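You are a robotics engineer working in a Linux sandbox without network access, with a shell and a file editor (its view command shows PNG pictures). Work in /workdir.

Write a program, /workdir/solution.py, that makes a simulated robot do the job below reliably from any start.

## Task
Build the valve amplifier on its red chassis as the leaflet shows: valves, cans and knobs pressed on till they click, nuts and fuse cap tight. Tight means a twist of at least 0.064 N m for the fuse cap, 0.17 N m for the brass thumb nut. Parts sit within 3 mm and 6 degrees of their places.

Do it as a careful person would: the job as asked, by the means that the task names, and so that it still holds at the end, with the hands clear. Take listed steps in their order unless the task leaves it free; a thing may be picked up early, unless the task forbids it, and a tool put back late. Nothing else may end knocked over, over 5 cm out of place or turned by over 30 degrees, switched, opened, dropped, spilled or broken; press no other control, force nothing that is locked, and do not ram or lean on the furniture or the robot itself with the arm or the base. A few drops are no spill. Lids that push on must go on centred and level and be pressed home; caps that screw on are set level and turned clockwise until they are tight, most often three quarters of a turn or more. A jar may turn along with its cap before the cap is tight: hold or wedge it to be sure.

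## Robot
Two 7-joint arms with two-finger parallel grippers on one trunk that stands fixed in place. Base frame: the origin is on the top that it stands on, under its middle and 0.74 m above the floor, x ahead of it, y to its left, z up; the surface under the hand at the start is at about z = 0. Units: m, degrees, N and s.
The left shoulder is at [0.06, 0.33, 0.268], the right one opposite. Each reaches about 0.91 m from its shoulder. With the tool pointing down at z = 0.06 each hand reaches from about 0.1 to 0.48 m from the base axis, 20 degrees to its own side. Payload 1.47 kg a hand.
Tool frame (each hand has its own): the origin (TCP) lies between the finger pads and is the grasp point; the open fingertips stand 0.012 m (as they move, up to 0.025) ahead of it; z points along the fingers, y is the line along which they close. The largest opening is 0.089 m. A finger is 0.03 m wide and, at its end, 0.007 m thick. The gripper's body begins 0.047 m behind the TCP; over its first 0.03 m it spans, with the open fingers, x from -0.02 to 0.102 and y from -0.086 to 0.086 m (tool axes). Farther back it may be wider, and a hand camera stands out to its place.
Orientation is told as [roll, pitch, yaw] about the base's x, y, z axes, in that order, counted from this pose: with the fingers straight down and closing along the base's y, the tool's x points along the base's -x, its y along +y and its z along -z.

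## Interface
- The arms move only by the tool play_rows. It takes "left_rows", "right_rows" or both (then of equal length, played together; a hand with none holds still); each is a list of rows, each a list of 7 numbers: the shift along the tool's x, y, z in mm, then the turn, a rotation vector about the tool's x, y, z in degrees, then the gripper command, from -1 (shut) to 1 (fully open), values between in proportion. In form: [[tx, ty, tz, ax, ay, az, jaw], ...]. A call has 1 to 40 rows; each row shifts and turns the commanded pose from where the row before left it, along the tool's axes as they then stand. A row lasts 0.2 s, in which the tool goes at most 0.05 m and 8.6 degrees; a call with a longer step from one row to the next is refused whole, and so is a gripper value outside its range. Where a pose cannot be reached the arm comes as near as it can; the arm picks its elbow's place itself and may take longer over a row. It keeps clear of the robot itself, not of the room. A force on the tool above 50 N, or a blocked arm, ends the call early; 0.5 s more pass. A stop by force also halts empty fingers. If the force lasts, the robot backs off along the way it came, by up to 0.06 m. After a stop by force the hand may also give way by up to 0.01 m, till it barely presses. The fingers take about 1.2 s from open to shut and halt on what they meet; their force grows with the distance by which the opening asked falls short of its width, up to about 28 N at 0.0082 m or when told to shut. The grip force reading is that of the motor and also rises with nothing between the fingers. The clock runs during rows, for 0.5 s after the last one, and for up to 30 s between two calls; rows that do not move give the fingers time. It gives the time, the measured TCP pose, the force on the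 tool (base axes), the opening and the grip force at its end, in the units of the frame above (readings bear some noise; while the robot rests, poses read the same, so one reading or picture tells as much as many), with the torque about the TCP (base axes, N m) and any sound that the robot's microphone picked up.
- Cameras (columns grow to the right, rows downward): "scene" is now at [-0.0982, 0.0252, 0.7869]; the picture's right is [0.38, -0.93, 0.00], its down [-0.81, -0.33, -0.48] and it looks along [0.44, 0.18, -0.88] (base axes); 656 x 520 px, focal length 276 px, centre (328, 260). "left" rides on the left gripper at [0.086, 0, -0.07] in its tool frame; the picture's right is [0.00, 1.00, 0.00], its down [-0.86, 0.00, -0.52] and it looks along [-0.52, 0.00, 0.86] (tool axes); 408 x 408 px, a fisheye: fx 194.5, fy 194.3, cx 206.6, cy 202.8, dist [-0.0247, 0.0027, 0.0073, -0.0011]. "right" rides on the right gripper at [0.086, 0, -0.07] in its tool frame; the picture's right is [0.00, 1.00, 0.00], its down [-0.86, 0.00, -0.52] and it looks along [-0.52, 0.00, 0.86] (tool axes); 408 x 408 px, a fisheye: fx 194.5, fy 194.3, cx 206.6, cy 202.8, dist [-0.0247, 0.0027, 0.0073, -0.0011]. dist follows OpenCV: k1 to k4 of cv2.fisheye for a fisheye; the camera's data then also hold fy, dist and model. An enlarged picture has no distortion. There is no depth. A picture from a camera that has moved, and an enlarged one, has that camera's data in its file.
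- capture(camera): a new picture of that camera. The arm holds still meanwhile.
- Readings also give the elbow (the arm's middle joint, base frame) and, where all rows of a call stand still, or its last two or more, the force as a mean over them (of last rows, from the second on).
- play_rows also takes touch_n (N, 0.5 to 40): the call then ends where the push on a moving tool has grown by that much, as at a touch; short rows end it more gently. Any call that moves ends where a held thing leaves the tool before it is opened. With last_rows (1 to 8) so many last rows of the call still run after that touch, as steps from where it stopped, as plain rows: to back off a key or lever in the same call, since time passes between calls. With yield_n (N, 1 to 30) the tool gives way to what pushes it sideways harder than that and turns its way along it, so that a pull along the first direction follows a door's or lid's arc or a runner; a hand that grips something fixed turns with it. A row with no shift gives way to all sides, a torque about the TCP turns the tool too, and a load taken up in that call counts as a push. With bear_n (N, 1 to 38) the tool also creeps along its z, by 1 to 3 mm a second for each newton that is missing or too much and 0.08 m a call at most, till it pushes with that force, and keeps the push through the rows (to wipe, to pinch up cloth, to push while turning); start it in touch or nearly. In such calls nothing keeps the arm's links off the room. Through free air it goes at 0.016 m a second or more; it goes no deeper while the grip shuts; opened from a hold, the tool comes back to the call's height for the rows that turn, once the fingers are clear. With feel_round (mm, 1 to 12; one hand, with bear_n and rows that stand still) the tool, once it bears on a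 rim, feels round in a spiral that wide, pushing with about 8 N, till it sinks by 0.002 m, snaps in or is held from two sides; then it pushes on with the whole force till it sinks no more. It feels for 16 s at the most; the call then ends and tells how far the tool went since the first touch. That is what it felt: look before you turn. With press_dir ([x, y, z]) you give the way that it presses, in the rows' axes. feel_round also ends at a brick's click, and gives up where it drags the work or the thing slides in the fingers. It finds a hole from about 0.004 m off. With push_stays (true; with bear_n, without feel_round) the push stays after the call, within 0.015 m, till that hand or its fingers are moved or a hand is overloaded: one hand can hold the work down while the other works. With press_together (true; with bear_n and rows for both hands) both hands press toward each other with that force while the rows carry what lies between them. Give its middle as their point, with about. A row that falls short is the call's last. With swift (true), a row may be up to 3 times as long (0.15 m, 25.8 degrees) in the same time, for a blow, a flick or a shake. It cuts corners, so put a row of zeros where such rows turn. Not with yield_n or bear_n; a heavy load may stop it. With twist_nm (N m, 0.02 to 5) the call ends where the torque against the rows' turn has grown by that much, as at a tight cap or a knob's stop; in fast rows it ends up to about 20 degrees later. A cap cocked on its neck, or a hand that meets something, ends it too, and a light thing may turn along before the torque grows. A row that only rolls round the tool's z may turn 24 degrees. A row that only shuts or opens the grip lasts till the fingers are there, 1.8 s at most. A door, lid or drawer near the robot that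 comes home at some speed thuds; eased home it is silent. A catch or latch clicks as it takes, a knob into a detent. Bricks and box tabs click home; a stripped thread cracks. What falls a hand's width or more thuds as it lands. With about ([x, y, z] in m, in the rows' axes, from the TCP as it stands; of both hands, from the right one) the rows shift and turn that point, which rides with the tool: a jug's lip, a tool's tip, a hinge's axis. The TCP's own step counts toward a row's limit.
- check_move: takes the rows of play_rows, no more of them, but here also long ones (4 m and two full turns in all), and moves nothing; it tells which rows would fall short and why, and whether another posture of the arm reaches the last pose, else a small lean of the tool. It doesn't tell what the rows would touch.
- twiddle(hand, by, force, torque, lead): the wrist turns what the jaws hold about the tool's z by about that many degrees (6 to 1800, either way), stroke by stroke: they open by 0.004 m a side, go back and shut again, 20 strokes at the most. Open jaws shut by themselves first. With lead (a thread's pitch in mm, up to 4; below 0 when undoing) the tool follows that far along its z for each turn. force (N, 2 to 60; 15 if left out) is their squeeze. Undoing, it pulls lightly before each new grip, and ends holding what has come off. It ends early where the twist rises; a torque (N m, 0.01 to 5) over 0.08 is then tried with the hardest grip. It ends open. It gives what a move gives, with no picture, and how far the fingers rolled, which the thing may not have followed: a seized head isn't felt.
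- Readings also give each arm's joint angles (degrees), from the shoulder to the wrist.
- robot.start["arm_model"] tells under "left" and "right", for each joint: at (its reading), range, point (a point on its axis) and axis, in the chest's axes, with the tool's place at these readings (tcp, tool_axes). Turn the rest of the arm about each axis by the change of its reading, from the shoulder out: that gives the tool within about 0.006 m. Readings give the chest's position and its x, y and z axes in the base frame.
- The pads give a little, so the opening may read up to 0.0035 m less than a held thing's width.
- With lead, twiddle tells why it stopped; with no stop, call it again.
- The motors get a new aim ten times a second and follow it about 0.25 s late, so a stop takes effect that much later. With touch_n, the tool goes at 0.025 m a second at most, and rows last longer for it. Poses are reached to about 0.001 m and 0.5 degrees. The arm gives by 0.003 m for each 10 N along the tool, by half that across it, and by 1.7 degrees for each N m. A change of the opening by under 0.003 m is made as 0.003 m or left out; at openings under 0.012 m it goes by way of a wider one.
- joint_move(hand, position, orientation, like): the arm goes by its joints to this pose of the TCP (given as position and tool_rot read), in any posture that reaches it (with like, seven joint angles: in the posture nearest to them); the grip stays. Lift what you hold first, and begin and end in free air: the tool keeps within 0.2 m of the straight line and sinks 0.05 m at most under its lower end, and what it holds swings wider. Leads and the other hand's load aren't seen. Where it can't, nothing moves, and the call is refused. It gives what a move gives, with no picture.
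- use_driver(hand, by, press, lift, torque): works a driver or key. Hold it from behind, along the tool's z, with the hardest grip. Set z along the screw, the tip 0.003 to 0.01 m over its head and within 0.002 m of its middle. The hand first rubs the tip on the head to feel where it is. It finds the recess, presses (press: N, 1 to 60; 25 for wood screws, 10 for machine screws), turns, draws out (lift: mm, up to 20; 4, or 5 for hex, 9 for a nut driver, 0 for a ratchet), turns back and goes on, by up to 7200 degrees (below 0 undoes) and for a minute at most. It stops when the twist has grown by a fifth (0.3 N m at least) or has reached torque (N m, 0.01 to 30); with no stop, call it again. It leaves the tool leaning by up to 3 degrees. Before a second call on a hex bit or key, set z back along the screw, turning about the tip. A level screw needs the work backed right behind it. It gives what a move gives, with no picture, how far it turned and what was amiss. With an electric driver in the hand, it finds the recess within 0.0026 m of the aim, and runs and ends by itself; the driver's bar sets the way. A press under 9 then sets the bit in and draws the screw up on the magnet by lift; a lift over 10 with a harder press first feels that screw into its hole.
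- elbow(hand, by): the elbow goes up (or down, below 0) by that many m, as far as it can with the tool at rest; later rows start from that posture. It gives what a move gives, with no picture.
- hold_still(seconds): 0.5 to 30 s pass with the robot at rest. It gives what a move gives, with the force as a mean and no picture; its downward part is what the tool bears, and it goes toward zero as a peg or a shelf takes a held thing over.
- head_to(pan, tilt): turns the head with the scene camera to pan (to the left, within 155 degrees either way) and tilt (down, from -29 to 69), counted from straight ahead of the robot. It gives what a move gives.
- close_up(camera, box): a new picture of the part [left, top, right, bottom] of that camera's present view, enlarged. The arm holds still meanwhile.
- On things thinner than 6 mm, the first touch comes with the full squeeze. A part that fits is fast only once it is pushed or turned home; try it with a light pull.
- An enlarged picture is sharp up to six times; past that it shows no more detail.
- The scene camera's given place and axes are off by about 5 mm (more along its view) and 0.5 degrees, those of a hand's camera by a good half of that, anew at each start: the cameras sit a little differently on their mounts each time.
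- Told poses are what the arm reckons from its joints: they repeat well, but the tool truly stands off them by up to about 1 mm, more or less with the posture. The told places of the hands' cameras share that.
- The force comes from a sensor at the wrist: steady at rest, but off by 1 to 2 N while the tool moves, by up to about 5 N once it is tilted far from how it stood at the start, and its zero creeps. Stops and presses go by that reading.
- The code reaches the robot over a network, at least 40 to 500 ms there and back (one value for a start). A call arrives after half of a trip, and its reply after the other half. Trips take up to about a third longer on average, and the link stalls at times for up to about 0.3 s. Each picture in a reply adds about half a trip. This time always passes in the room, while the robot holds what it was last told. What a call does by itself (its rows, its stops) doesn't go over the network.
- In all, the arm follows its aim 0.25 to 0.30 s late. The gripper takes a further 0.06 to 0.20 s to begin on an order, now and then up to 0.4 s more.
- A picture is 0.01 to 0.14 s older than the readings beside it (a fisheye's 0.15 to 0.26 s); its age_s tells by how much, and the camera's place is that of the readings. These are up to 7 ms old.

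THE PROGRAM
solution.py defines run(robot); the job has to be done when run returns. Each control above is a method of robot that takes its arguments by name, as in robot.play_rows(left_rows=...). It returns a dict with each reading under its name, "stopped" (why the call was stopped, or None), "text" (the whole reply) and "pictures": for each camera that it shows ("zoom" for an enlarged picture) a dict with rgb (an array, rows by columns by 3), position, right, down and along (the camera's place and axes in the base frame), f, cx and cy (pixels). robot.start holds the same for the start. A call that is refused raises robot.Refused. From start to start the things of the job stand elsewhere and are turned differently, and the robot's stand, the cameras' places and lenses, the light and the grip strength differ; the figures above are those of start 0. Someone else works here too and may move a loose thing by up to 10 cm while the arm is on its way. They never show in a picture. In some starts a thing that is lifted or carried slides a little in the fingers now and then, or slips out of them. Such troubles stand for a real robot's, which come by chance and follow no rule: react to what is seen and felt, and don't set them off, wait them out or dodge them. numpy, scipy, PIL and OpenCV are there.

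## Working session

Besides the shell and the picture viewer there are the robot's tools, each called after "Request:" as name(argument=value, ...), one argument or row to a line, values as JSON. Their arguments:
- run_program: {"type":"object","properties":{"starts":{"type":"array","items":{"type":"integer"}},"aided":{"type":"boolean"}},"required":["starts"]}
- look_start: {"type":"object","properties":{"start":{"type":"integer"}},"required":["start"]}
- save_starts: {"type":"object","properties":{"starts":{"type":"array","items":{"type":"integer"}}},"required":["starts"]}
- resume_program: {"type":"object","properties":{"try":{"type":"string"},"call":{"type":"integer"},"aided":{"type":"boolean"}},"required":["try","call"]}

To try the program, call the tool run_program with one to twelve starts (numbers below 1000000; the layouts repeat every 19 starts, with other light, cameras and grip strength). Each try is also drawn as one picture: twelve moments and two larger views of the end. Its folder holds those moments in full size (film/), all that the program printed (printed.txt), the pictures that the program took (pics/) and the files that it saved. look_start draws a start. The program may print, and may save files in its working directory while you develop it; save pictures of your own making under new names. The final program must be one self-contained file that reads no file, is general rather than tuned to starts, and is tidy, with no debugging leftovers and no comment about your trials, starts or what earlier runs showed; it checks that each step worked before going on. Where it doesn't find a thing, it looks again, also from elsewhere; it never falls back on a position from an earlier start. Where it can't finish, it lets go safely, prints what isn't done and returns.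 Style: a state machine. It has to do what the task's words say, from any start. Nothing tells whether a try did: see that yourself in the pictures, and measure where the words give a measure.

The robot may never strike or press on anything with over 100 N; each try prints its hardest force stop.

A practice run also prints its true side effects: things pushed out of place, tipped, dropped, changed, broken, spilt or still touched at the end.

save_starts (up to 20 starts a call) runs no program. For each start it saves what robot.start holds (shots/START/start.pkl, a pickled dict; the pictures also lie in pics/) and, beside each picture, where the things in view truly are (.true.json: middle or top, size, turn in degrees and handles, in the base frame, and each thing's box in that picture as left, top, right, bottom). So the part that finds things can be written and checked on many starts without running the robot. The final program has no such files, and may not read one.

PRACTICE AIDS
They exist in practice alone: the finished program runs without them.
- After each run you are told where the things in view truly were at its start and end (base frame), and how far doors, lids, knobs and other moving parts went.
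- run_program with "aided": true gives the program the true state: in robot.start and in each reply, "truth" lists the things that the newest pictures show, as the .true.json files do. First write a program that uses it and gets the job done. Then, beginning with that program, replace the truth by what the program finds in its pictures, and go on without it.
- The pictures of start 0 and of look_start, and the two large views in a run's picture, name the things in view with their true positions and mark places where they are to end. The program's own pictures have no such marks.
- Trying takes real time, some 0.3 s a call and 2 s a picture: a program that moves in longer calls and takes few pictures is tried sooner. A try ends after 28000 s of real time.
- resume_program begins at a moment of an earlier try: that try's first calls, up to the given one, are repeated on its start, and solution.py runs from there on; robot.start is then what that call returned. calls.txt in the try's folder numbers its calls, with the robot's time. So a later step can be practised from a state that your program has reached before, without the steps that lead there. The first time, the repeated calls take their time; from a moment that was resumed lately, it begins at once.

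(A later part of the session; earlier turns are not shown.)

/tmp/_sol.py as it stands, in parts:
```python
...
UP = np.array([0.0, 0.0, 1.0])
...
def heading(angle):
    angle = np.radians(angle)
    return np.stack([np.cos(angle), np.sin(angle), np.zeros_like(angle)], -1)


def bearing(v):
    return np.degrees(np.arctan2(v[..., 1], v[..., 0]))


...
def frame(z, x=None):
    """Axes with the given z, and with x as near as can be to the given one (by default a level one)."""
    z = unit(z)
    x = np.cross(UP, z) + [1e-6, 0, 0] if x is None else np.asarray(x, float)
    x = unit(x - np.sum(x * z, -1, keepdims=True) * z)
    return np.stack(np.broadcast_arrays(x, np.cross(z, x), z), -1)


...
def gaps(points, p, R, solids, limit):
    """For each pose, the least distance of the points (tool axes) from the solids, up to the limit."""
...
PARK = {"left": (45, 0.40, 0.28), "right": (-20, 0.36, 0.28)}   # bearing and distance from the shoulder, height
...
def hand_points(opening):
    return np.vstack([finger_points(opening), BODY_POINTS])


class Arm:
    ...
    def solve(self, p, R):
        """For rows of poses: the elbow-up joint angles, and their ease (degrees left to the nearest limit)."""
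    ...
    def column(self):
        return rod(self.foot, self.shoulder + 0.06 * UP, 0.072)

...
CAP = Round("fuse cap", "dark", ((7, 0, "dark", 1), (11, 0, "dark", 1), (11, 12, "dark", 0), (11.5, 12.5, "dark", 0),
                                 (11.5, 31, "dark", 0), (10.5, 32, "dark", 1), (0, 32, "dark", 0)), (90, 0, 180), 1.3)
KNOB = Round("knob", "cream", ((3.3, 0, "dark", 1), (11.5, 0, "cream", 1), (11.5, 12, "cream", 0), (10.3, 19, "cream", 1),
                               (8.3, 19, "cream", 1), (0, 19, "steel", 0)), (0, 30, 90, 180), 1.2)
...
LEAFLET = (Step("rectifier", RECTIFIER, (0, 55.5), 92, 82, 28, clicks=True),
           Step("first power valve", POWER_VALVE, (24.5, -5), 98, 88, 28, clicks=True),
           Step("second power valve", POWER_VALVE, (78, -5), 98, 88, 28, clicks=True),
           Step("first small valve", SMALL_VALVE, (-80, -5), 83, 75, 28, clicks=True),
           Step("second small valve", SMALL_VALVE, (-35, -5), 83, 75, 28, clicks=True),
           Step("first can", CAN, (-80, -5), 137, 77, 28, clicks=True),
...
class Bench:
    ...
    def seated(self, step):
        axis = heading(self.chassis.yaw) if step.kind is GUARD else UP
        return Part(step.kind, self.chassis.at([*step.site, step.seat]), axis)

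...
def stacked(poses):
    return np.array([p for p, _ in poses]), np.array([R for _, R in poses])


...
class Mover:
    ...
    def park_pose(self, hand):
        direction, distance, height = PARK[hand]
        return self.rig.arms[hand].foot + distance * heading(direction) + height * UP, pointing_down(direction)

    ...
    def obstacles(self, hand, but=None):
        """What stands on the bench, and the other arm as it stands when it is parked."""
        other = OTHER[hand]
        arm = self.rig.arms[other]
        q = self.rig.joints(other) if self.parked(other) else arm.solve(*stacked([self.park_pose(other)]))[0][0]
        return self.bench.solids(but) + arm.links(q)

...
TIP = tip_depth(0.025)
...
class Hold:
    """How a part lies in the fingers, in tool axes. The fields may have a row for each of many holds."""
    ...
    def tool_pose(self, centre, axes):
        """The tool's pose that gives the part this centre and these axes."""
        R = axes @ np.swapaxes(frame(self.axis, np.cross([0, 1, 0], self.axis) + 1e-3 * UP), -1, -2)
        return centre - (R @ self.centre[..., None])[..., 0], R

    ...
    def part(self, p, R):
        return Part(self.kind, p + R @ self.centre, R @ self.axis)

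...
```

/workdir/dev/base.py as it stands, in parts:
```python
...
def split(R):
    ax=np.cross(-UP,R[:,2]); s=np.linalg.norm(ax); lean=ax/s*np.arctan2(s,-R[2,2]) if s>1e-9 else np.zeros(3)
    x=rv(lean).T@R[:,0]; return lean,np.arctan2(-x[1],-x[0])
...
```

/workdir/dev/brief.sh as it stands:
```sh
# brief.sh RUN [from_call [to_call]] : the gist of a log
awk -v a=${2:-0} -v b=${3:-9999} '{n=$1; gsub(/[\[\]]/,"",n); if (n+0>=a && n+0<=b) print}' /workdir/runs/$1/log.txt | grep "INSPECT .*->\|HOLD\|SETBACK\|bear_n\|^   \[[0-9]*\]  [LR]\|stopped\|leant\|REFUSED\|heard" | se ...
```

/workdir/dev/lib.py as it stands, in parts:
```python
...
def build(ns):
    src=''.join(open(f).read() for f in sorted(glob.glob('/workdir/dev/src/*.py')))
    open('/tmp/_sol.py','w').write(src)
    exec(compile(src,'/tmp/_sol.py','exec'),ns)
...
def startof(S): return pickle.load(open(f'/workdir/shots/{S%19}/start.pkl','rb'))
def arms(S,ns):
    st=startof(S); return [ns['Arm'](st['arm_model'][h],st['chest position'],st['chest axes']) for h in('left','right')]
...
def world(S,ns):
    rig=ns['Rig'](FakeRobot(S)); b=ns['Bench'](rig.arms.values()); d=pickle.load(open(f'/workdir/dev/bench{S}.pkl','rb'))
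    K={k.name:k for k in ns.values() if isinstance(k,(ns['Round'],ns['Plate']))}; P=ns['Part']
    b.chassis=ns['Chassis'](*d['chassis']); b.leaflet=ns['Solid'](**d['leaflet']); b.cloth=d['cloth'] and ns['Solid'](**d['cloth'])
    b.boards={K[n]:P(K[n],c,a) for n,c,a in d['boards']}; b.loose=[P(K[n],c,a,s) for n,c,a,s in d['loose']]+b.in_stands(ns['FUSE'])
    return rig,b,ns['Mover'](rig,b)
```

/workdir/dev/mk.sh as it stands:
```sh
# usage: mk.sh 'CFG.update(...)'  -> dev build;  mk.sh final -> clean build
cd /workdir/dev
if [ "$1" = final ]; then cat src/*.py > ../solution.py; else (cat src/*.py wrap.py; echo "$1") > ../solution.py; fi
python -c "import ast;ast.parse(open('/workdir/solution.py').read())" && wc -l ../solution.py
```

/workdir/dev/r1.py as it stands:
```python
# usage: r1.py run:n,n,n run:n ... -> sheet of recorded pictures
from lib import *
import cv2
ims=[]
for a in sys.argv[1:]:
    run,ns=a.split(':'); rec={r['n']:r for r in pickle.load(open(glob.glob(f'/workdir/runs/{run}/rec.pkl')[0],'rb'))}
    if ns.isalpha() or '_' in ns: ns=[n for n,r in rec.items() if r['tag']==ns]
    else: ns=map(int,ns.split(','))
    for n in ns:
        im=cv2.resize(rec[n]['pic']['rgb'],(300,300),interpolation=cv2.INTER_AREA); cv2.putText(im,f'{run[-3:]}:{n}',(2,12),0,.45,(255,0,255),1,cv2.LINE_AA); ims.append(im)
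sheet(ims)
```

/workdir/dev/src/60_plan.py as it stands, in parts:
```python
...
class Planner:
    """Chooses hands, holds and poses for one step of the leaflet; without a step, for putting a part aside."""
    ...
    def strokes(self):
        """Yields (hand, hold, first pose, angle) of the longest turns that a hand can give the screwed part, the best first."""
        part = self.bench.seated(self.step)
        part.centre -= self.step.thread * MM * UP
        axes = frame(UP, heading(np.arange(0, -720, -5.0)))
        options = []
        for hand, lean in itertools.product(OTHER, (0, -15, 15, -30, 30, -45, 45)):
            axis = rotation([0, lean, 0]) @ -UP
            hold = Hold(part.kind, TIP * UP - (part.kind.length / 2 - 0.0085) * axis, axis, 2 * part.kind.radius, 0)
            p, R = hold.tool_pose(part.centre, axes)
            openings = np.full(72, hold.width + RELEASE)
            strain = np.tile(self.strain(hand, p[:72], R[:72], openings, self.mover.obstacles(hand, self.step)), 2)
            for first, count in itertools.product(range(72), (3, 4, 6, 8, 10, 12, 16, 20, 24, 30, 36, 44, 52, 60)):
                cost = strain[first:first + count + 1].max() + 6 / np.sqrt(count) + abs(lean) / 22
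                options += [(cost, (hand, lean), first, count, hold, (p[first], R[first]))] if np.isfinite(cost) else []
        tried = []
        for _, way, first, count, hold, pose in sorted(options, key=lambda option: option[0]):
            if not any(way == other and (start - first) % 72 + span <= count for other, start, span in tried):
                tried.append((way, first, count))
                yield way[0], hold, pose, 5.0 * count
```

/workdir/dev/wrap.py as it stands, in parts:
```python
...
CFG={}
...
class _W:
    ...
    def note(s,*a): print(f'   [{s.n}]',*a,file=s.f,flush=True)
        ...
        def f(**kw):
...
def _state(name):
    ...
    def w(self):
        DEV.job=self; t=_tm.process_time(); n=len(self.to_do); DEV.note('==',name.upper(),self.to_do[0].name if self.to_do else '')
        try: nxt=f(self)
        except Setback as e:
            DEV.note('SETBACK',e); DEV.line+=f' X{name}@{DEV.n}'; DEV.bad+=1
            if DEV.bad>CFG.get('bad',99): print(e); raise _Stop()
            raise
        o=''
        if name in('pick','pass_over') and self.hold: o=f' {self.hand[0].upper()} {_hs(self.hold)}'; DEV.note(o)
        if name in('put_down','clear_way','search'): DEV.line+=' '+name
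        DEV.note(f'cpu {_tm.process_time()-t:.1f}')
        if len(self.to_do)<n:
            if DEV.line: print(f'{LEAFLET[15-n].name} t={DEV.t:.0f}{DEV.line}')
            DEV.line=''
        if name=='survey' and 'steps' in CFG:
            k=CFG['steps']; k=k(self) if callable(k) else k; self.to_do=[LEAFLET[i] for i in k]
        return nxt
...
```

```bash
cd /workdir/dev; sed -i 's/itertools.product(OTHER, (0, -15, 15, -30, 30, -45, 45))/itertools.product(OTHER, range(-75, 76, 15))/' src/60_plan.py; cat > g2.py <<'E'
from lib import *
build(globals()); G=globals()
np.set_printoptions(precision=0,suppress=True,linewidth=200)
for S in map(int,sys.argv[1:]):
    rig,b,m=world(S,G); b.fitted=list(LEAFLET[:12]); b.loose=[p for p in b.loose if p.kind is KNOB]; step=LEAFLET[11]
    pl=Planner(rig,b,m,CAP,step); t=time.time(); o=[]
    for hand,hold,(p,R),a in itertools.islice(pl.strokes(),5): o.append(f'{hand[0]} phi{np.degrees(np.arctan2(hold.axis[0],-hold.axis[2])):.0f} cam{bearing(R[:,0]):.0f} {a:.0f}')
    print(S,o,f'{time.time()-t:.1f}')
E
python g2.py $(seq 100 118)
```

```text
100 ['l phi0 cam-155 40', 'l phi0 cam25 40', 'l phi0 cam20 40', 'l phi0 cam-160 40', 'l phi0 cam-160 30'] 1.0
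101 ['r phi0 cam15 40', 'l phi0 cam15 40', 'l phi0 cam-165 40', 'r phi0 cam10 30', 'r phi0 cam5 30'] 1.0
102 ['l phi0 cam120 40', 'l phi0 cam-60 40', 'l phi0 cam-65 40', 'l phi0 cam115 40', 'l phi-15 cam-55 60'] 1.0
103 ['l phi-45 cam80 50', 'l phi30 cam-110 30', 'l phi-30 cam70 30', 'l phi-45 cam75 40', 'l phi-45 cam80 40'] 1.0
104 ['l phi0 cam25 40', 'l phi0 cam-155 40', 'l phi0 cam20 40', 'l phi0 cam-160 40', 'l phi0 cam20 30'] 1.1
105 ['l phi-60 cam75 15', 'l phi-75 cam75 15'] 1.0
106 ['l phi0 cam-155 40', 'l phi0 cam25 40', 'l phi0 cam-160 40', 'l phi0 cam20 40', 'l phi0 cam-165 30'] 1.1
107 ['l phi0 cam25 40', 'l phi0 cam-155 40', 'l phi0 cam20 40', 'l phi0 cam-160 40', 'l phi0 cam15 30'] 1.1
108 ['l phi0 cam-50 40', 'l phi0 cam130 40', 'l phi-15 cam-45 60', 'l phi-15 cam-40 60', 'l phi-15 cam-35 60'] 1.1
109 ['l phi0 cam25 40', 'l phi0 cam-155 40', 'l phi0 cam20 40', 'l phi0 cam-160 40', 'l phi0 cam20 30'] 1.1
110 ['l phi0 cam-45 40', 'l phi-15 cam-35 60', 'l phi-15 cam-30 60', 'l phi-15 cam-25 60', 'l phi-15 cam-40 60'] 1.1
111 ['l phi-45 cam75 40', 'l phi-45 cam65 30', 'l phi-45 cam70 30', 'l phi-60 cam80 50', 'l phi30 cam-110 30'] 1.1
112 ['l phi0 cam105 40', 'l phi0 cam-75 40', 'l phi-15 cam-65 60', 'l phi-15 cam-60 60', 'l phi-15 cam-55 60'] 1.1
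113 ['l phi-45 cam85 50', 'l phi-45 cam90 50', 'l phi-30 cam75 30', 'l phi-45 cam80 40', 'l phi-45 cam75 40'] 1.1
114 ['l phi-60 cam75 20', 'l phi-45 cam70 15', 'l phi-60 cam70 15', 'l phi-60 cam75 15', 'l phi45 cam-110 15'] 1.1
115 ['l phi0 cam25 40', 'l phi0 cam-155 40', 'l phi0 cam20 30', 'l phi0 cam15 30', 'l phi0 cam-160 30'] 1.1
116 ['l phi0 cam110 40', 'l phi0 cam-70 40', 'l phi-15 cam-60 60', 'l phi-15 cam-55 60', 'l phi-15 cam-65 60'] 1.1
117 ['l phi0 cam25 40', 'l phi0 cam-155 40', 'l phi0 cam20 40', 'l phi0 cam-160 40', 'l phi0 cam15 30'] 1.2
118 ['l phi-45 cam75 40', 'l phi-45 cam80 40', 'l phi-30 cam70 30', 'l phi-45 cam65 30', 'l phi-45 cam70 30'] 1.1
```

```bash
cd /workdir/dev; cat > g3.py <<'E'
from lib import *
build(globals()); G=globals()
np.set_printoptions(precision=0,suppress=True,linewidth=200)
W={S:world(S,G) for S in(103,105,111,113,114,118)}
for park in((45,.40,.28),(0,.33,.36),(-10,.3,.4),(10,.35,.35),(75,.55,.28),(90,.5,.28),(90,.55,.28),(105,.55,.28)):
  PARK['left']=park; o=[]
  for S,(rig,b,m) in W.items():
    b.fitted=list(LEAFLET[:12]); b.loose=[]; step=LEAFLET[11]; part=b.seated(step)
    sol=m.obstacles('right',step)[-5:]+[rig.arms['left'].column()]; axis=-UP
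    hold=Hold(CAP,TIP*UP-(CAP.length/2-.0085)*axis,axis,.023,0); bs=np.r_[-20,0,20]+b.chassis.yaw+90
    p,R=hold.tool_pose(part.centre,frame(UP,heading(bs))); pts=hand_points(.033)
    g=np.array([min(gaps(pts,p+l*UP,R,[s],.05).min() for l in(0,.03,.06)) for s in sol])
    o.append(f'{S}:{g.min()*1e3:.0f}({g.argmin()}) e{rig.arms["right"].solve(p,R)[1]}')
  print(park,rig.arms['left'].solve(*stacked([m.park_pose('left')]))[0][0],*o)
E
python g3.py | tr -d '.'; python - <<'E'
from PIL import Image
import glob
ims=[Image.open(f'/workdir/shots/{s}/pics/'+[f.split('/')[-1] for f in glob.glob(f'/workdir/shots/{s}/pics/*scene.png')][0]) for s in (10,0,5)]
W=Image.new('RGB',(656*3,520))
for i,im in enumerate(ims): W.paste(im,(656*i,0))
W.save('/workdir/pics/m.png')
E
```

```text
(45, 04, 028) [-45 -15   0 124   0  71  -0] 103:-12(0) e[31 31 31] 105:-59(0) e[22 22 22] 111:-37(0) e[23 23 23] 113:-22(0) e[23 23 23] 114:-54(0) e[23 23 23] 118:-33(0) e[24 24 24]
(0, 033, 036) [ -0 -28   0 122   0  86  -0] 103:43(5) e[31 31 31] 105:-30(0) e[22 22 22] 111:10(5) e[23 23 23] 113:9(5) e[23 23 23] 114:-18(5) e[23 23 23] 118:16(5) e[24 24 24]
(-10, 03, 04) [ 10 -32   0 118   0  94  -0] 103:20(4) e[31 31 31] 105:-24(0) e[22 22 22] 111:10(5) e[23 23 23] 113:9(5) e[23 23 23] 114:-18(5) e[23 23 23] 118:16(5) e[24 24 24]
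(10, 035, 035) [-10 -25   0 121   0  84  -0] 103:37(0) e[31 31 31] 105:-37(0) e[22 22 22] 111:9(0) e[23 23 23] 113:9(5) e[23 23 23] 114:-21(0) e[23 23 23] 118:16(0) e[24 24 24]
(75, 055, 028) [-75  14   0  91   0  75  -0] 103:-12(0) e[31 31 31] 105:-55(0) e[22 22 22] 111:-37(0) e[23 23 23] 113:-37(0) e[23 23 23] 114:-53(0) e[23 23 23] 118:-31(0) e[24 24 24]
(90, 05, 028) [-90   4   0 103   0  72  -0] 103:-12(0) e[31 31 31] 105:-48(0) e[22 22 22] 111:-37(0) e[23 23 23] 113:-37(0) e[23 23 23] 114:-46(0) e[23 23 23] 118:-32(0) e[24 24 24]
(90, 055, 028) [-90  14   0  91   0  75  -0] 103:-12(0) e[31 31 31] 105:-48(0) e[22 22 22] 111:-37(0) e[23 23 23] 113:-37(0) e[23 23 23] 114:-46(0) e[23 23 23] 118:-32(0) e[24 24 24]
(105, 055, 028) [-105   14    0   91    0   75   -0] 103:-5(0) e[31 31 31] 105:-37(0) e[22 22 22] 111:-34(0) e[23 23 23] 113:-37(0) e[23 23 23] 114:-35(0) e[23 23 23] 118:-27(0) e[24 24 24]
```

View /workdir/pics/m.png

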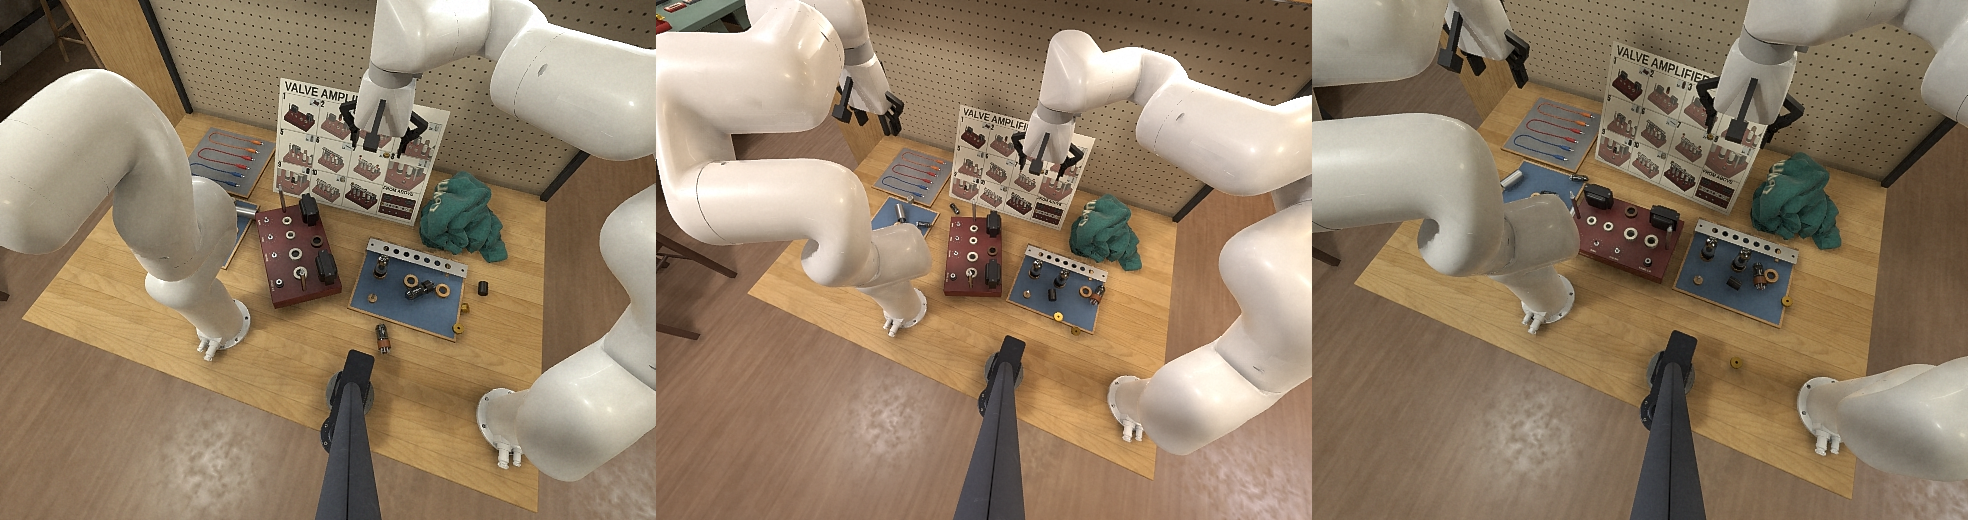

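```bash
cd /workdir/dev; sed -i 's/b.chassis.yaw+90/b.chassis.yaw-90/; s/(105,.55,.28))/(105,.55,.28),(120,.55,.28),(-20,.3,.42),(25,.4,.3))/' g3.py; python g3.py | tr -d '.' | sed 's/ e\[[^]]*\]//g'; python - <<'E'
from lib import *
st=startof(0); m=st['arm_model']['left']; print(m['range']); print(np.round(m['point'],3).tolist(), m['at'])
E
```

```text
(45, 04, 028) [-45 -15   0 124   0  71  -0] 103:-12(0) 105:-39(0) 111:-37(0) 113:-22(0) 114:-34(0) 118:-33(0)
(0, 033, 036) [ -0 -28   0 122   0  86  -0] 103:43(5) 105:-0(0) 111:10(5) 113:9(5) 114:9(0) 118:16(5)
(-10, 03, 04) [ 10 -32   0 118   0  94  -0] 103:20(4) 105:12(0) 111:10(5) 113:9(5) 114:20(0) 118:16(5)
(10, 035, 035) [-10 -25   0 121   0  84  -0] 103:37(0) 105:-15(0) 111:8(0) 113:9(5) 114:-9(0) 118:13(0)
(75, 055, 028) [-75  14   0  91   0  75  -0] 103:-11(0) 105:-38(0) 111:-37(0) 113:-37(0) 114:-35(0) 118:-31(0)
(90, 05, 028) [-90   4   0 103   0  72  -0] 103:-12(0) 105:-25(0) 111:-35(0) 113:-37(0) 114:-22(0) 118:-32(0)
(90, 055, 028) [-90  14   0  91   0  75  -0] 103:-12(0) 105:-25(0) 111:-35(0) 113:-37(0) 114:-22(0) 118:-32(0)
(105, 055, 028) [-105   14    0   91    0   75   -0] 103:-9(0) 105:1(0) 111:-28(0) 113:-37(0) 114:4(0) 118:-28(0)
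(120, 055, 028) [-120   14    0   91    0   75   -0] 103:21(0) 105:20(0) 111:-4(0) 113:-23(0) 114:25(0) 118:-2(0)
(-20, 03, 042) [ 20 -31   0 114   0  97  -0] 103:8(4) 105:23(0) 111:10(5) 113:9(5) 114:28(0) 118:16(5)
(25, 04, 03) [-25 -15   0 121   0  74  -0] 103:5(0) 105:-36(0) 111:-18(0) 113:-9(0) 114:-28(0) 118:-11(0)
[[-175.0, 175.0], [-116.0, 118.0], [-175.0, 175.0], [-3.0, 181.0], [-175.0, 175.0], [-95.0, 178.0], [-175.0, 175.0]]
[[0.06, 0.33, 0.0], [0.06, 0.33, 0.0], [-0.03, 0.253, 0.268], [0.012, 0.277, 0.289], [0.314, 0.452, 0.327], [0.314, 0.452, 0.327], [0.379, 0.492, 0.23]] [-40.36, -23.8, 10.56, 119.93, 4.27, 83.51, 148.81]
```

```bash
cd /workdir/dev; python - <<'E'
s=open('wrap.py').read()
s=s.replace("self.to_do=[LEAFLET[i] for i in k]","self.to_do=[LEAFLET[i] for i in k]; self.bench.fitted=[LEAFLET[i] for i in CFG.get('virtual',[])]")
s=s.replace("print(f'{LEAFLET[15-n].name} t=","print(f'{nm} t=").replace("n=len(self.to_do); DEV.note('=='","n=len(self.to_do); nm=n and self.to_do[0].name; DEV.note('=='")
s=s.replace("if name in('put_down','clear_way','search')","if name=='tighten' and 'cap' in nm and 'twist' in CFG: pass\n        if name in('put_down','clear_way','search')") if 0 else s
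open('wrap.py','w').write(s)
E
cd ..; bash dev/mk.sh 'CFG.update(bad=6,tmax=640,steps=[7,10,11,12,13,14],virtual=[0,1,2,3,4,5,6,8,9])'
```

```text
2148 ../solution.py
```

Request:
run_program(
  starts=[105,114,100,111],
  aided=true,
)

```text
start 105: the program ran to its end; ended at 250 s after 163 calls; force stops 0; side effects: none; picture: runs/020_start105/film.png
truly, at the start (base frame, m): amplifier chassis middle [0.29, 0.231, 0.077], turned -147.0 degrees; fuse middle [0.23, 0.01, 0.025], turned -90.0 degrees; valve guard middle [0.375, -0.07, 0.02], turned -90.0 degrees; small valve middle [0.338, 0.464, 0.02], turned 93.0 degrees; screening can middle [0.337, 0.552, 0.023], turned 47.0 degrees; power valve middle [0.305, 0.01, 0.053], turned -90.0 degrees; small valve middle [0.296, 0.461, 0.019], turned 30.0 degrees; screening can middle [0.363, 0.41, 0.023], turned -174.0 degrees; power valve middle [0.284, -0.094, 0.024], turned 51.0 degrees; rectifier valve middle [0.144, -0.038, 0.015], turned -62.0 degrees; cream knob middle [0.147, 0.535, 0.01], turned 135.0 degrees; cream knob middle [0.386, 0.466, 0.019], turned 139.0 degrees; cream knob middle [0.205, 0.571, 0.019], turned -149.0 degrees; fuse cap middle [0.347, -0.247, 0.011], turned 97.0 degrees; brass thumb nut middle [0.22, -0.2, 0.016], turned -179.0 degrees; brass thumb nut middle [0.28, -0.211, 0.011], turned -112.0 degrees
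truly, at the end (base frame, m): amplifier chassis middle [0.29, 0.231, 0.077], turned -147.0 degrees; fuse middle [0.117, 0.463, 0.003], turned -151.0 degrees; valve guard middle [0.287, 0.236, 0.138], turned -146.0 degrees; small valve middle [0.338, 0.464, 0.02], turned 93.0 degrees; screening can middle [0.337, 0.552, 0.023], turned 47.0 degrees; power valve middle [0.305, 0.01, 0.053], turned -90.0 degrees; small valve middle [0.296, 0.461, 0.019], turned 30.0 degrees; screening can middle [0.363, 0.41, 0.023], turned -174.0 degrees; power valve middle [0.284, -0.094, 0.024], turned 51.0 degrees; rectifier valve middle [0.144, -0.038, 0.015], turned -62.0 degrees; cream knob middle [0.147, 0.535, 0.01], turned 135.0 degrees; cream knob middle [0.386, 0.466, 0.019], turned 139.0 degrees; cream knob middle [0.205, 0.571, 0.019], turned -149.0 degrees; fuse cap middle [0.347, -0.247, 0.011], turned 97.0 degrees; brass thumb nut middle [0.22, -0.2, 0.016], turned -179.0 degrees; brass thumb nut middle [0.28, -0.211, 0.011], turned -112.0 degrees
fuse: the part did not go home
fuse: the part did not go home
fuse: the part has slid in the fingers
fuse: the fingers cannot get at the fuse
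fuse: the fingers cannot get at the fuse
Not done: fuse, fuse cap, gain knob, tone knob, volume knob
end t=250 calls=163 real=523 cpu=40  Xfit@89 put_down Xfit@115 put_down Xfit@138 put_down Xclear_way@156 Xclear_way@162

start 114: the program ran to its end; ended at 292 s after 310 calls; force stops 0; side effects: va guard is still touched; picture: runs/020_start114/film.png
truly, at the start (base frame, m): amplifier chassis middle [0.291, 0.206, 0.077], turned -159.0 degrees; fuse middle [0.23, 0.01, 0.025], turned -90.0 degrees; valve guard middle [0.375, -0.07, 0.02], turned -90.0 degrees; small valve middle [0.444, 0.349, 0.011], turned 147.0 degrees; screening can middle [0.346, 0.51, 0.023], turned 131.0 degrees; power valve middle [0.305, 0.01, 0.053], turned -90.0 degrees; small valve middle [0.336, 0.412, 0.019], turned -166.0 degrees; screening can middle [0.181, 0.501, 0.021], turned 79.0 degrees; power valve middle [0.305, -0.07, 0.053], turned -90.0 degrees; rectifier valve middle [0.306, -0.185, 0.024], turned -13.0 degrees; cream knob middle [0.262, 0.649, 0.01], turned -92.0 degrees; cream knob middle [0.213, 0.371, 0.011], turned 170.0 degrees; cream knob middle [0.415, 0.51, 0.019], turned 90.0 degrees; fuse cap middle [0.255, -0.06, 0.021], turned 71.0 degrees; brass thumb nut middle [0.181, -0.152, 0.009], turned -4.0 degrees; brass thumb nut middle [0.198, -0.094, 0.016], turned 178.0 degrees
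truly, at the end (base frame, m): amplifier chassis middle [0.291, 0.206, 0.077], turned -159.0 degrees; fuse middle [0.23, 0.01, 0.025], turned -90.0 degrees; valve guard middle [0.189, -0.23, 0.373], turned 120.0 degrees; small valve middle [0.444, 0.349, 0.011], turned 147.0 degrees; screening can middle [0.346, 0.51, 0.023], turned 131.0 degrees; power valve middle [0.305, 0.01, 0.053], turned -90.0 degrees; small valve middle [0.336, 0.412, 0.019], turned -166.0 degrees; screening can middle [0.181, 0.501, 0.021], turned 79.0 degrees; power valve middle [0.305, -0.07, 0.053], turned -90.0 degrees; rectifier valve middle [0.307, -0.182, 0.023], turned 68.0 degrees; cream knob middle [0.262, 0.649, 0.01], turned -92.0 degrees; cream knob middle [0.213, 0.371, 0.011], turned 170.0 degrees; cream knob middle [0.415, 0.51, 0.019], turned 90.0 degrees; fuse cap middle [0.254, -0.056, 0.02], turned 105.0 degrees; brass thumb nut middle [0.181, -0.152, 0.009], turned -4.0 degrees; brass thumb nut middle [0.198, -0.094, 0.016], turned 178.0 degrees
guard: the dials did not show
guard: the dials did not show
guard: the dials did not show
guard: the dials did not show
guard: the dials did not show
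guard: the dials did not show
the dials did not show
dev stop
end t=291 calls=310 real=788 cpu=66  Xfit@94 Xfit@130 Xfit@166 Xfit@202 Xfit@238 Xfit@274 Xfit@310

start 100: the program ran to its end; ended at 556 s after 539 calls; force stops 0; side effects: none; picture: runs/020_start100/film.png
truly, at the start (base frame, m): amplifier chassis middle [0.275, 0.225, 0.077], turned -90.0 degrees; fuse middle [0.23, 0.01, 0.025], turned -90.0 degrees; valve guard middle [0.375, -0.07, 0.02], turned -90.0 degrees; small valve middle [0.318, 0.461, 0.019], turned -171.0 degrees; screening can middle [0.284, 0.377, 0.014], turned -90.0 degrees; power valve middle [0.305, 0.01, 0.053], turned -90.0 degrees; small valve middle [0.399, 0.41, 0.02], turned -167.0 degrees; screening can middle [0.323, 0.581, 0.023], turned 68.0 degrees; power valve middle [0.305, -0.07, 0.053], turned -90.0 degrees; rectifier valve middle [0.293, -0.122, 0.024], turned 21.0 degrees; cream knob middle [0.221, 0.503, 0.019], turned -80.0 degrees; cream knob middle [0.179, 0.6, 0.014], turned -36.0 degrees; cream knob middle [0.234, 0.396, 0.019], turned 85.0 degrees; fuse cap middle [0.253, -0.073, 0.021], turned -85.0 degrees; brass thumb nut middle [0.255, -0.199, 0.016], turned -16.0 degrees; brass thumb nut middle [0.079, -0.127, 0.007], turned 168.0 degrees
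truly, at the end (base frame, m): amplifier chassis middle [0.275, 0.225, 0.077], turned -90.0 degrees; fuse middle [0.23, 0.01, 0.025], turned -90.0 degrees; valve guard middle [0.166, 0.246, 0.041], turned 0.0 degrees; small valve middle [0.318, 0.461, 0.019], turned -171.0 degrees; screening can middle [0.284, 0.377, 0.014], turned -90.0 degrees; power valve middle [0.305, 0.01, 0.053], turned -90.0 degrees; small valve middle [0.399, 0.41, 0.02], turned -167.0 degrees; screening can middle [0.323, 0.581, 0.023], turned 68.0 degrees; power valve middle [0.305, -0.07, 0.053], turned -90.0 degrees; rectifier valve middle [0.293, -0.123, 0.024], turned -34.0 degrees; cream knob middle [0.221, 0.503, 0.019], turned -80.0 degrees; cream knob middle [0.179, 0.6, 0.014], turned -36.0 degrees; cream knob middle [0.234, 0.396, 0.019], turned 85.0 degrees; fuse cap middle [0.257, -0.074, 0.02], turned -18.0 degrees; brass thumb nut middle [0.255, -0.199, 0.016], turned -16.0 degrees; brass thumb nut middle [0.079, -0.127, 0.007], turned 168.0 degrees
guard: the right hand did not get there: stopped in row 5 (right hand): the held thing left the tool; the commanded pose is now the measured one
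guard: no valve guard was found
guard: no valve guard was found
guard: no valve guard was found
guard: no valve guard was found
guard: no valve guard was found
no valve guard was found
dev stop
end t=555 calls=539 real=1125 cpu=129  !leant@63 !thud@63 Xfit@63 search search search search search search search Xsearch@148 search search search search search search Xsearch@226 search search search search search search Xsearch@304 search search search search search search Xsearch@383 search search search search search search Xsearch@461 search search search search search search Xsearch@539

start 111: the program ran to its end; ended at 69 s after 68 calls; force stops 0; side effects: va guard is still touched; picture: runs/020_start111/film.png
truly, at the start (base frame, m): amplifier chassis middle [0.284, 0.204, 0.077], turned 176.0 degrees; fuse middle [0.23, 0.01, 0.025], turned -90.0 degrees; valve guard middle [0.375, -0.07, 0.02], turned -90.0 degrees; small valve middle [0.273, 0.563, 0.02], turned 10.0 degrees; screening can middle [0.251, 0.438, 0.023], turned 2.0 degrees; power valve middle [0.305, 0.01, 0.053], turned -90.0 degrees; small valve middle [0.145, 0.563, 0.011], turned -5.0 degrees; screening can middle [0.381, 0.478, 0.023], turned -84.0 degrees; power valve middle [0.302, 0.058, 0.024], turned 175.0 degrees; rectifier valve middle [0.334, -0.117, 0.024], turned 23.0 degrees; cream knob middle [0.352, 0.401, 0.019], turned 30.0 degrees; cream knob middle [0.141, 0.5, 0.01], turned 151.0 degrees; cream knob middle [0.309, 0.55, 0.019], turned -105.0 degrees; fuse cap middle [0.259, -0.106, 0.021], turned -69.0 degrees; brass thumb nut middle [0.304, -0.215, 0.011], turned -9.0 degrees; brass thumb nut middle [0.176, -0.17, 0.011], turned 98.0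 degrees
truly, at the end (base frame, m): amplifier chassis middle [0.284, 0.204, 0.077], turned 176.0 degrees; valve guard middle [0.239, 0.247, 0.075], turned 156.0 degrees; small valve middle [0.273, 0.563, 0.02], turned 10.0 degrees; screening can middle [0.251, 0.438, 0.023], turned 2.0 degrees; power valve middle [0.305, 0.01, 0.053], turned -90.0 degrees; small valve middle [0.145, 0.563, 0.011], turned -5.0 degrees; screening can middle [0.381, 0.478, 0.023], turned -84.0 degrees; power valve middle [0.302, 0.055, 0.025], turned -104.0 degrees; rectifier valve middle [0.326, -0.121, 0.024], turned 18.0 degrees; cream knob middle [0.352, 0.401, 0.019], turned 30.0 degrees; cream knob middle [0.141, 0.5, 0.01], turned 151.0 degrees; cream knob middle [0.309, 0.55, 0.019], turned -105.0 degrees; fuse cap middle [0.26, -0.11, 0.02], turned -73.0 degrees; brass thumb nut middle [0.304, -0.215, 0.011], turned -9.0 degrees; brass thumb nut middle [0.176, -0.17, 0.011], turned 98.0 degrees; blue patch lead middle [0.468, 0.593, 0.011]
guard: the right hand did not get there: stopped in row 4 (left hand): the arm was blocked; the commanded pose is now the measured one
Traceback (most recent call last):
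  File "solution.py", line 2143, in run
    try: _run(DEV)
         ~~~~^^^^^
  File "solution.py", line 2062, in run
    Job(robot).run()
    ~~~~~~~~~~~~~~^^
  File "solution.py", line 1764, in run
    state = getattr(self, state.name.lower())()
  File "solution.py", line 2122, in w
    try: nxt=f(self)
             ~^^^^^^
  File "solution.py", line 1828, in search
    deck = bench.chassis.at([0, 0, DECK])
           ^^^^^^^^^^^^^^^^
AttributeError: 'NoneType' object has no attribute 'at'

end t=69 calls=68 real=153 cpu=23  !leant@62 !leant@67 !thud@67 Xfit@67
```

```bash
cd /workdir; for r in 111 100; do awk '{n=$1; gsub(/[\[\]]/,"",n); if (n+0>=57 && n+0<=68) print}' runs/020_start$r/log.txt | sed 's/play_rows //; s/press_dir=\[[^]]*\]//' | grep -v "cpu" | cut -c1-420; echo; done; bash dev/brief.sh 020_start105 50
```

```text
57 60.0 right_rows=2  R [373.7,-70.3,86.4] [-0.2,0.1,-90.0] F[0.1,-0.1,-1.4] T[0.03,0.03,-0.01] w38.1/28.3 q[49,2,-9,141,1,37,-51]
   [57]  R phi90[-15,15]x-0
   [57] == DECIDE guard
   [57] == FIT guard
58 60.0 check_move right_rows=9  every row is in reach
59 62.9 right_rows=9 swift=True  R [354.6,219.7,228.9] [-0.2,0.1,-89.9] F[0.1,-0.3,-1.3] T[0.05,0.02,0.0] w38.1/28.0 q[64,31,-3,74,2,75,-29]
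60 62.9 close_up camera=right 
61 62.9 check_move right_rows=6  every row is in reach
62 65.1 right_rows=6 swift=True  R [251.4,178.2,389.8] [-0.1,-0.1,-0.4] F[0.2,0.0,-1.3] T[0.0,0.04,-0.01] w38.1/27.7 q[59,16,14,70,-4,94,-108] the left upper arm leant on something, up to 15 N
63 65.1 close_up camera=right 
64 65.1 close_up camera=right 
65 65.1 close_up camera=right 
66 65.1 check_move right_rows=6  every row is in reach
67 67.6 right_rows=6 swift=True  R [266.4,203.7,398.7] [-1.1,-2.7,-42.2] F[-0.3,-0.1,0.3] T[0.03,-0.02,-0.01] w30.7/1.6 q[64,29,10,49,-7,104,-66] the left upper arm leant on something, up to 51 N heard: thud hardest press of base, trunk or arm so far: 47 N stops so far: 1 stopped in row 4 (left hand): the arm was blocked
   [67] SETBACK the right hand did not get there: stopped in row 4 (left hand): the arm was blocked; the commanded pose is now the measured one
   [67] == RECOVER guard
68 69.2 right_rows=1  R [265.7,203.8,394.9] [-1.0,-2.5,-43.4] F[0.2,0.0,0.0] T[0.01,0.03,0.0] w48.0/0.0 q[64,28,10,51,-6,103,-65] hardest press of base, trunk or arm so far: 47 N stops so far: 1
   [68] == CHOOSE guard
   [68] == SEARCH guard

57 71.3 right_rows=1  R [374.1,-110.6,34.9] [0.2,0.1,-90.5] F[-0.1,-0.3,1.0] T[-0.12,-0.01,0.01] w37.9/27.8 q[38,6,-3,147,1,26,-55]
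58 72.4 right_rows=2  R [374.6,-111.0,85.0] [0.2,0.0,-90.6] F[0.0,-0.3,-1.7] T[-0.02,0.0,-0.01] w37.9/27.8 q[37,-2,-2,146,0,36,-54]
   [58]  R phi90[-54,-24]x39
   [58] == DECIDE guard
   [58] == FIT guard
59 72.4 check_move right_rows=10  every row is in reach
60 76.0 right_rows=10 swift=True  R [209.3,93.2,349.7] [0.1,0.2,-10.4] F[0.2,-0.2,-1.2] T[0.02,-0.03,0.0] w37.9/28.0 q[57,-6,13,103,2,82,-100]
61 76.0 close_up camera=right 
   [61] CHASSIS 275.2 223.9 -90.34 ([0.275, 0.225, 0.077], -90.0) 
62 76.0 check_move right_rows=9  every row is in reach
63 78.8 right_rows=6 swift=True  R [268.0,181.6,201.6] [0.0,0.1,-86.0] F[-0.3,0.0,0.3] T[0.01,-0.05,0.0] w0.0/22.6 q[62,17,7,100,-2,63,-25] the left upper arm leant on something, up to 27 N heard: thud stopped in row 5 (right hand): the held thing left the tool
   [63] SETBACK the right hand did not get there: stopped in row 5 (right hand): the held thing left the tool; the commanded pose is now the measured one
   [63] == RECOVER guard
64 80.5 right_rows=1  R [268.0,181.7,201.5] [0.0,0.1,-85.9] F[0.1,-0.1,0.1] T[0.01,0.01,0.0] w48.4/0.0 q[62,17,6,100,-2,63,-25]
   [64] == CHOOSE guard
   [64] == SEARCH guard
65 80.5 check_move left_rows=12 right_rows=12  every row is in reach
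66 84.5 left_rows=12 right_rows=12 swift=True  L [262.6,216.4,176.8] [0.1,-0.1,-134.7] F[0.0,0.1,-0.3] T[-0.01,-0.01,0.0] w88.8/0.0 q[2,-54,25,163,22,69,55] R [396.9,-453.6,280.3] [-0.1,0.0,159.9] F[0.2,0.0,0.3] T[0.0,0.02,0.01] w48.4/0.0 q[16,-27,-30,131,-14,74,13]
67 84.5 close_up camera=left 
68 84.5 check_move left_rows=18  every row is in reach

   [53] INSPECT valve guard [376.2 -70.3  19.3] -> [375.9 -69.8  18.3] [0.0, 1.0, 0.0] s1.92 err[ 0.9  0.2 -1.7] tilt 90/0
   [58]  L phi90[-15,15]x0
   [64] HOLD phi90[-15,15]x0  err[ 0.  -0.6 -0.9] tilt 90/0
66 88.9 3 bear_n=6  feel_round=3  L [286.8,235.6,154.2] [0.1,0.1,-145.2] F[-0.5,-0.3,1.1] T[0.02,0.02,-0.37] w38.4/28.0 : [-0.0005, 0.0007, -0.0005] STOP3 sank
   [67] HOLD phi90[-16,14]x1  err[ 0.3 -0.1 -1. ] tilt 90/0
   [75] INSPECT fuse [231.4  10.2  25. ] -> [230.9  10.6  25. ] [0.0, 0.0, 1.0] s1.17 err[0.9 0.6 0. ] tilt 0/0
   [80]  L phi-45[2,49]x11
   [86] HOLD phi-45[2,49]x11  err[ 0.3 -0.2 -0.7] tilt 0/2
88 126.8 3 bear_n=8  feel_round=3  L [187.1,244.2,89.7] [-0.1,-44.2,-109.5] F[-0.2,-0.6,0.5] T[-0.03,0.03,-0.01] w6.4/27.2 : [-0.0018, -0.0012, -0.0148] STOP3 sank
   [89] HOLD phi-43[1,49]x10  err[ 0.1 -0.8 -0.6] tilt 1/2
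   [89] SETBACK the part did not go home
93 135.4 2 touch_n=4  L [134.8,457.4,44.2] [-0.2,-43.6,170.0] F[0.2,0.7,-0.3] T[-0.07,0.06,0.05] w6.4/27.2 STOP2 the force on the tool changed by as much as was asked
   [101] INSPECT fuse [120.5 460.   28.4] -> [120.8 460.1  16. ] [0.0, 0.0, 1.0] s1.26 err[-0.2  0.1  0. ] tilt 0/0
   [106]  L phi-45[-6,41]x3
   [112] HOLD phi-45[-6,41]x3  err[ 0.1 -0.1  0.1] tilt 0/0
114 180.7 3 bear_n=8  feel_round=3  L [191.8,249.8,80.3] [-0.1,-49.7,-117.4] F[-3.1,-7.2,9.0] T[-0.32,0.18,-0.01] w6.0/27.3 : [-0.0003, 0.0026, -0.0019]
   [115] HOLD phi-47[-6,41]x4  err[ 1.   0.9 -2.1] tilt 2/7
   [115] SETBACK the part did not go home
119 186.8 2 touch_n=4  L [110.4,475.9,35.9] [0.2,-47.9,-59.9] F[-0.1,-0.5,-0.1] T[0.02,-0.02,0.03] w6.0/26.8 STOP2 the force on the tool changed by as much as was asked
   [127] INSPECT fuse [119.6 460.1  20.9] -> [114.1 459.9  17.9] [0.46, -0.18, 0.87] s1.41 err[-6.9  2.9  1.9] tilt 30/0
   [132]  L phi-45[-6,41]x3
   [138] HOLD phi-45[-6,41]x3  err[ 3.8  5.6 -1.5] tilt 0/25
   [138] SETBACK the part has slid in the fingers
142 219.1 2 touch_n=4  L [110.4,476.1,35.6] [0.3,-45.0,-60.3] F[-0.2,-1.0,-0.7] T[0.04,-0.04,0.07] w6.4/27.4 STOP2 the force on the tool changed by as much as was asked
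   [150] INSPECT fuse [119.5 460.3  24.4] -> [117.1 463.    3.1] [-0.51, 0.86, 0.0] s1.40 err[0.1 0.  0.1] tilt 90/90
   [156] INSPECT fuse [117.1 463.    3.1] -> [117.3 462.7   3.3] [-0.49, 0.87, 0.01] s1.40 err[ 0.3 -0.3  0.3] tilt 89/90
   [156] SETBACK the fingers cannot get at the fuse
   [162] INSPECT fuse [117.3 462.7   3.3] -> [117.4 462.5   3.2] [0.48, -0.88, -0.01] s1.38 err[ 0.4 -0.5  0.2] tilt 90/90
   [162] SETBACK the fingers cannot get at the fuse
```

View /workdir/runs/020_start111/film.png

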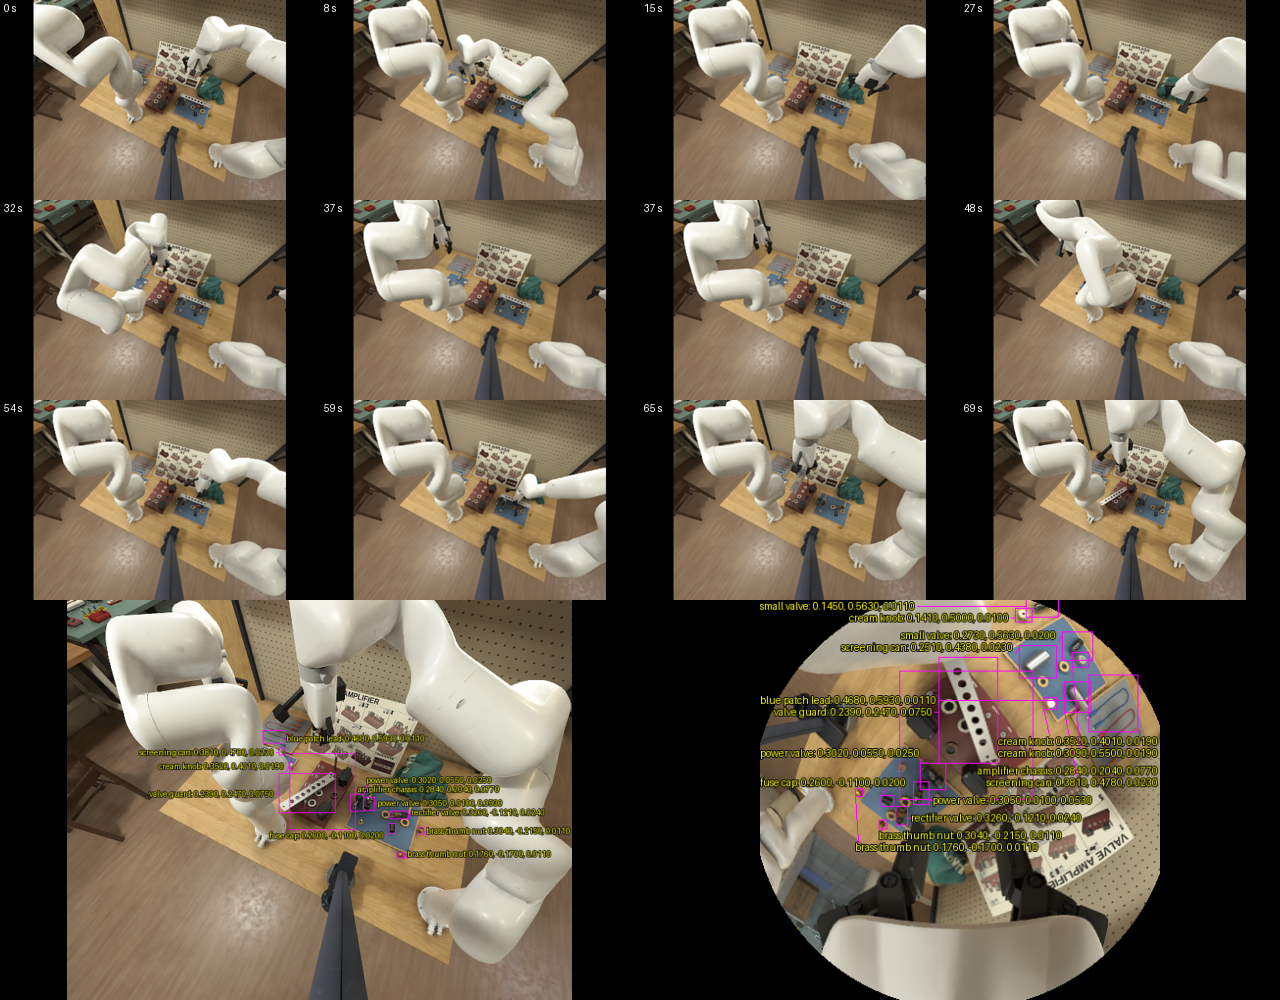

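```bash
cd /workdir/dev; grep -A14 "== FIT guard" ../runs/020_start114/log.txt | head -40 | grep -v check_move | sed 's/ F\[.*//' | cut -c1-120 | head -14; python r1.py 020_start114:59,62,63,64,67,68 020_start111:60,63,64 020_start100:61 020_start105:61,86,89,112,115,138,123,126
```

```text
   [58] == FIT guard
60 77.0 play_rows right_rows=16 swift=True  R [365.0,262.4,230.0] [0.2,0.1,-50.4]
61 77.0 close_up camera=right 
63 79.5 play_rows right_rows=5 swift=True  R [199.7,143.5,389.6] [0.2,-0.3,-59.5]
64 79.5 close_up camera=right 
65 79.5 close_up camera=right 
66 79.5 close_up camera=right 
68 82.9 play_rows right_rows=3 swift=True  R [238.3,249.3,388.8] [-0.2,0.0,-90.4]
69 82.9 close_up camera=right 
70 82.9 close_up camera=right 
71 82.9 close_up camera=right 
--
   [94] == FIT guard
96 107.7 play_rows right_rows=10 swift=True  R [353.5,250.4,229.2] [0.0,-0.1,-59.9]Traceback (most recent call last):
  File "/workdir/dev/r1.py", line 10, in <module>
    im=cv2.resize(rec[n]['pic']['rgb'],(300,300),interpolation=cv2.INTER_AREA); cv2.putText(im,f'{run[-3:]}:{n}',(2,12),0,.45,(255,0,255),1,cv2.LINE_AA); ims.append(im)
                  ~~~^^^
KeyError: 59
```

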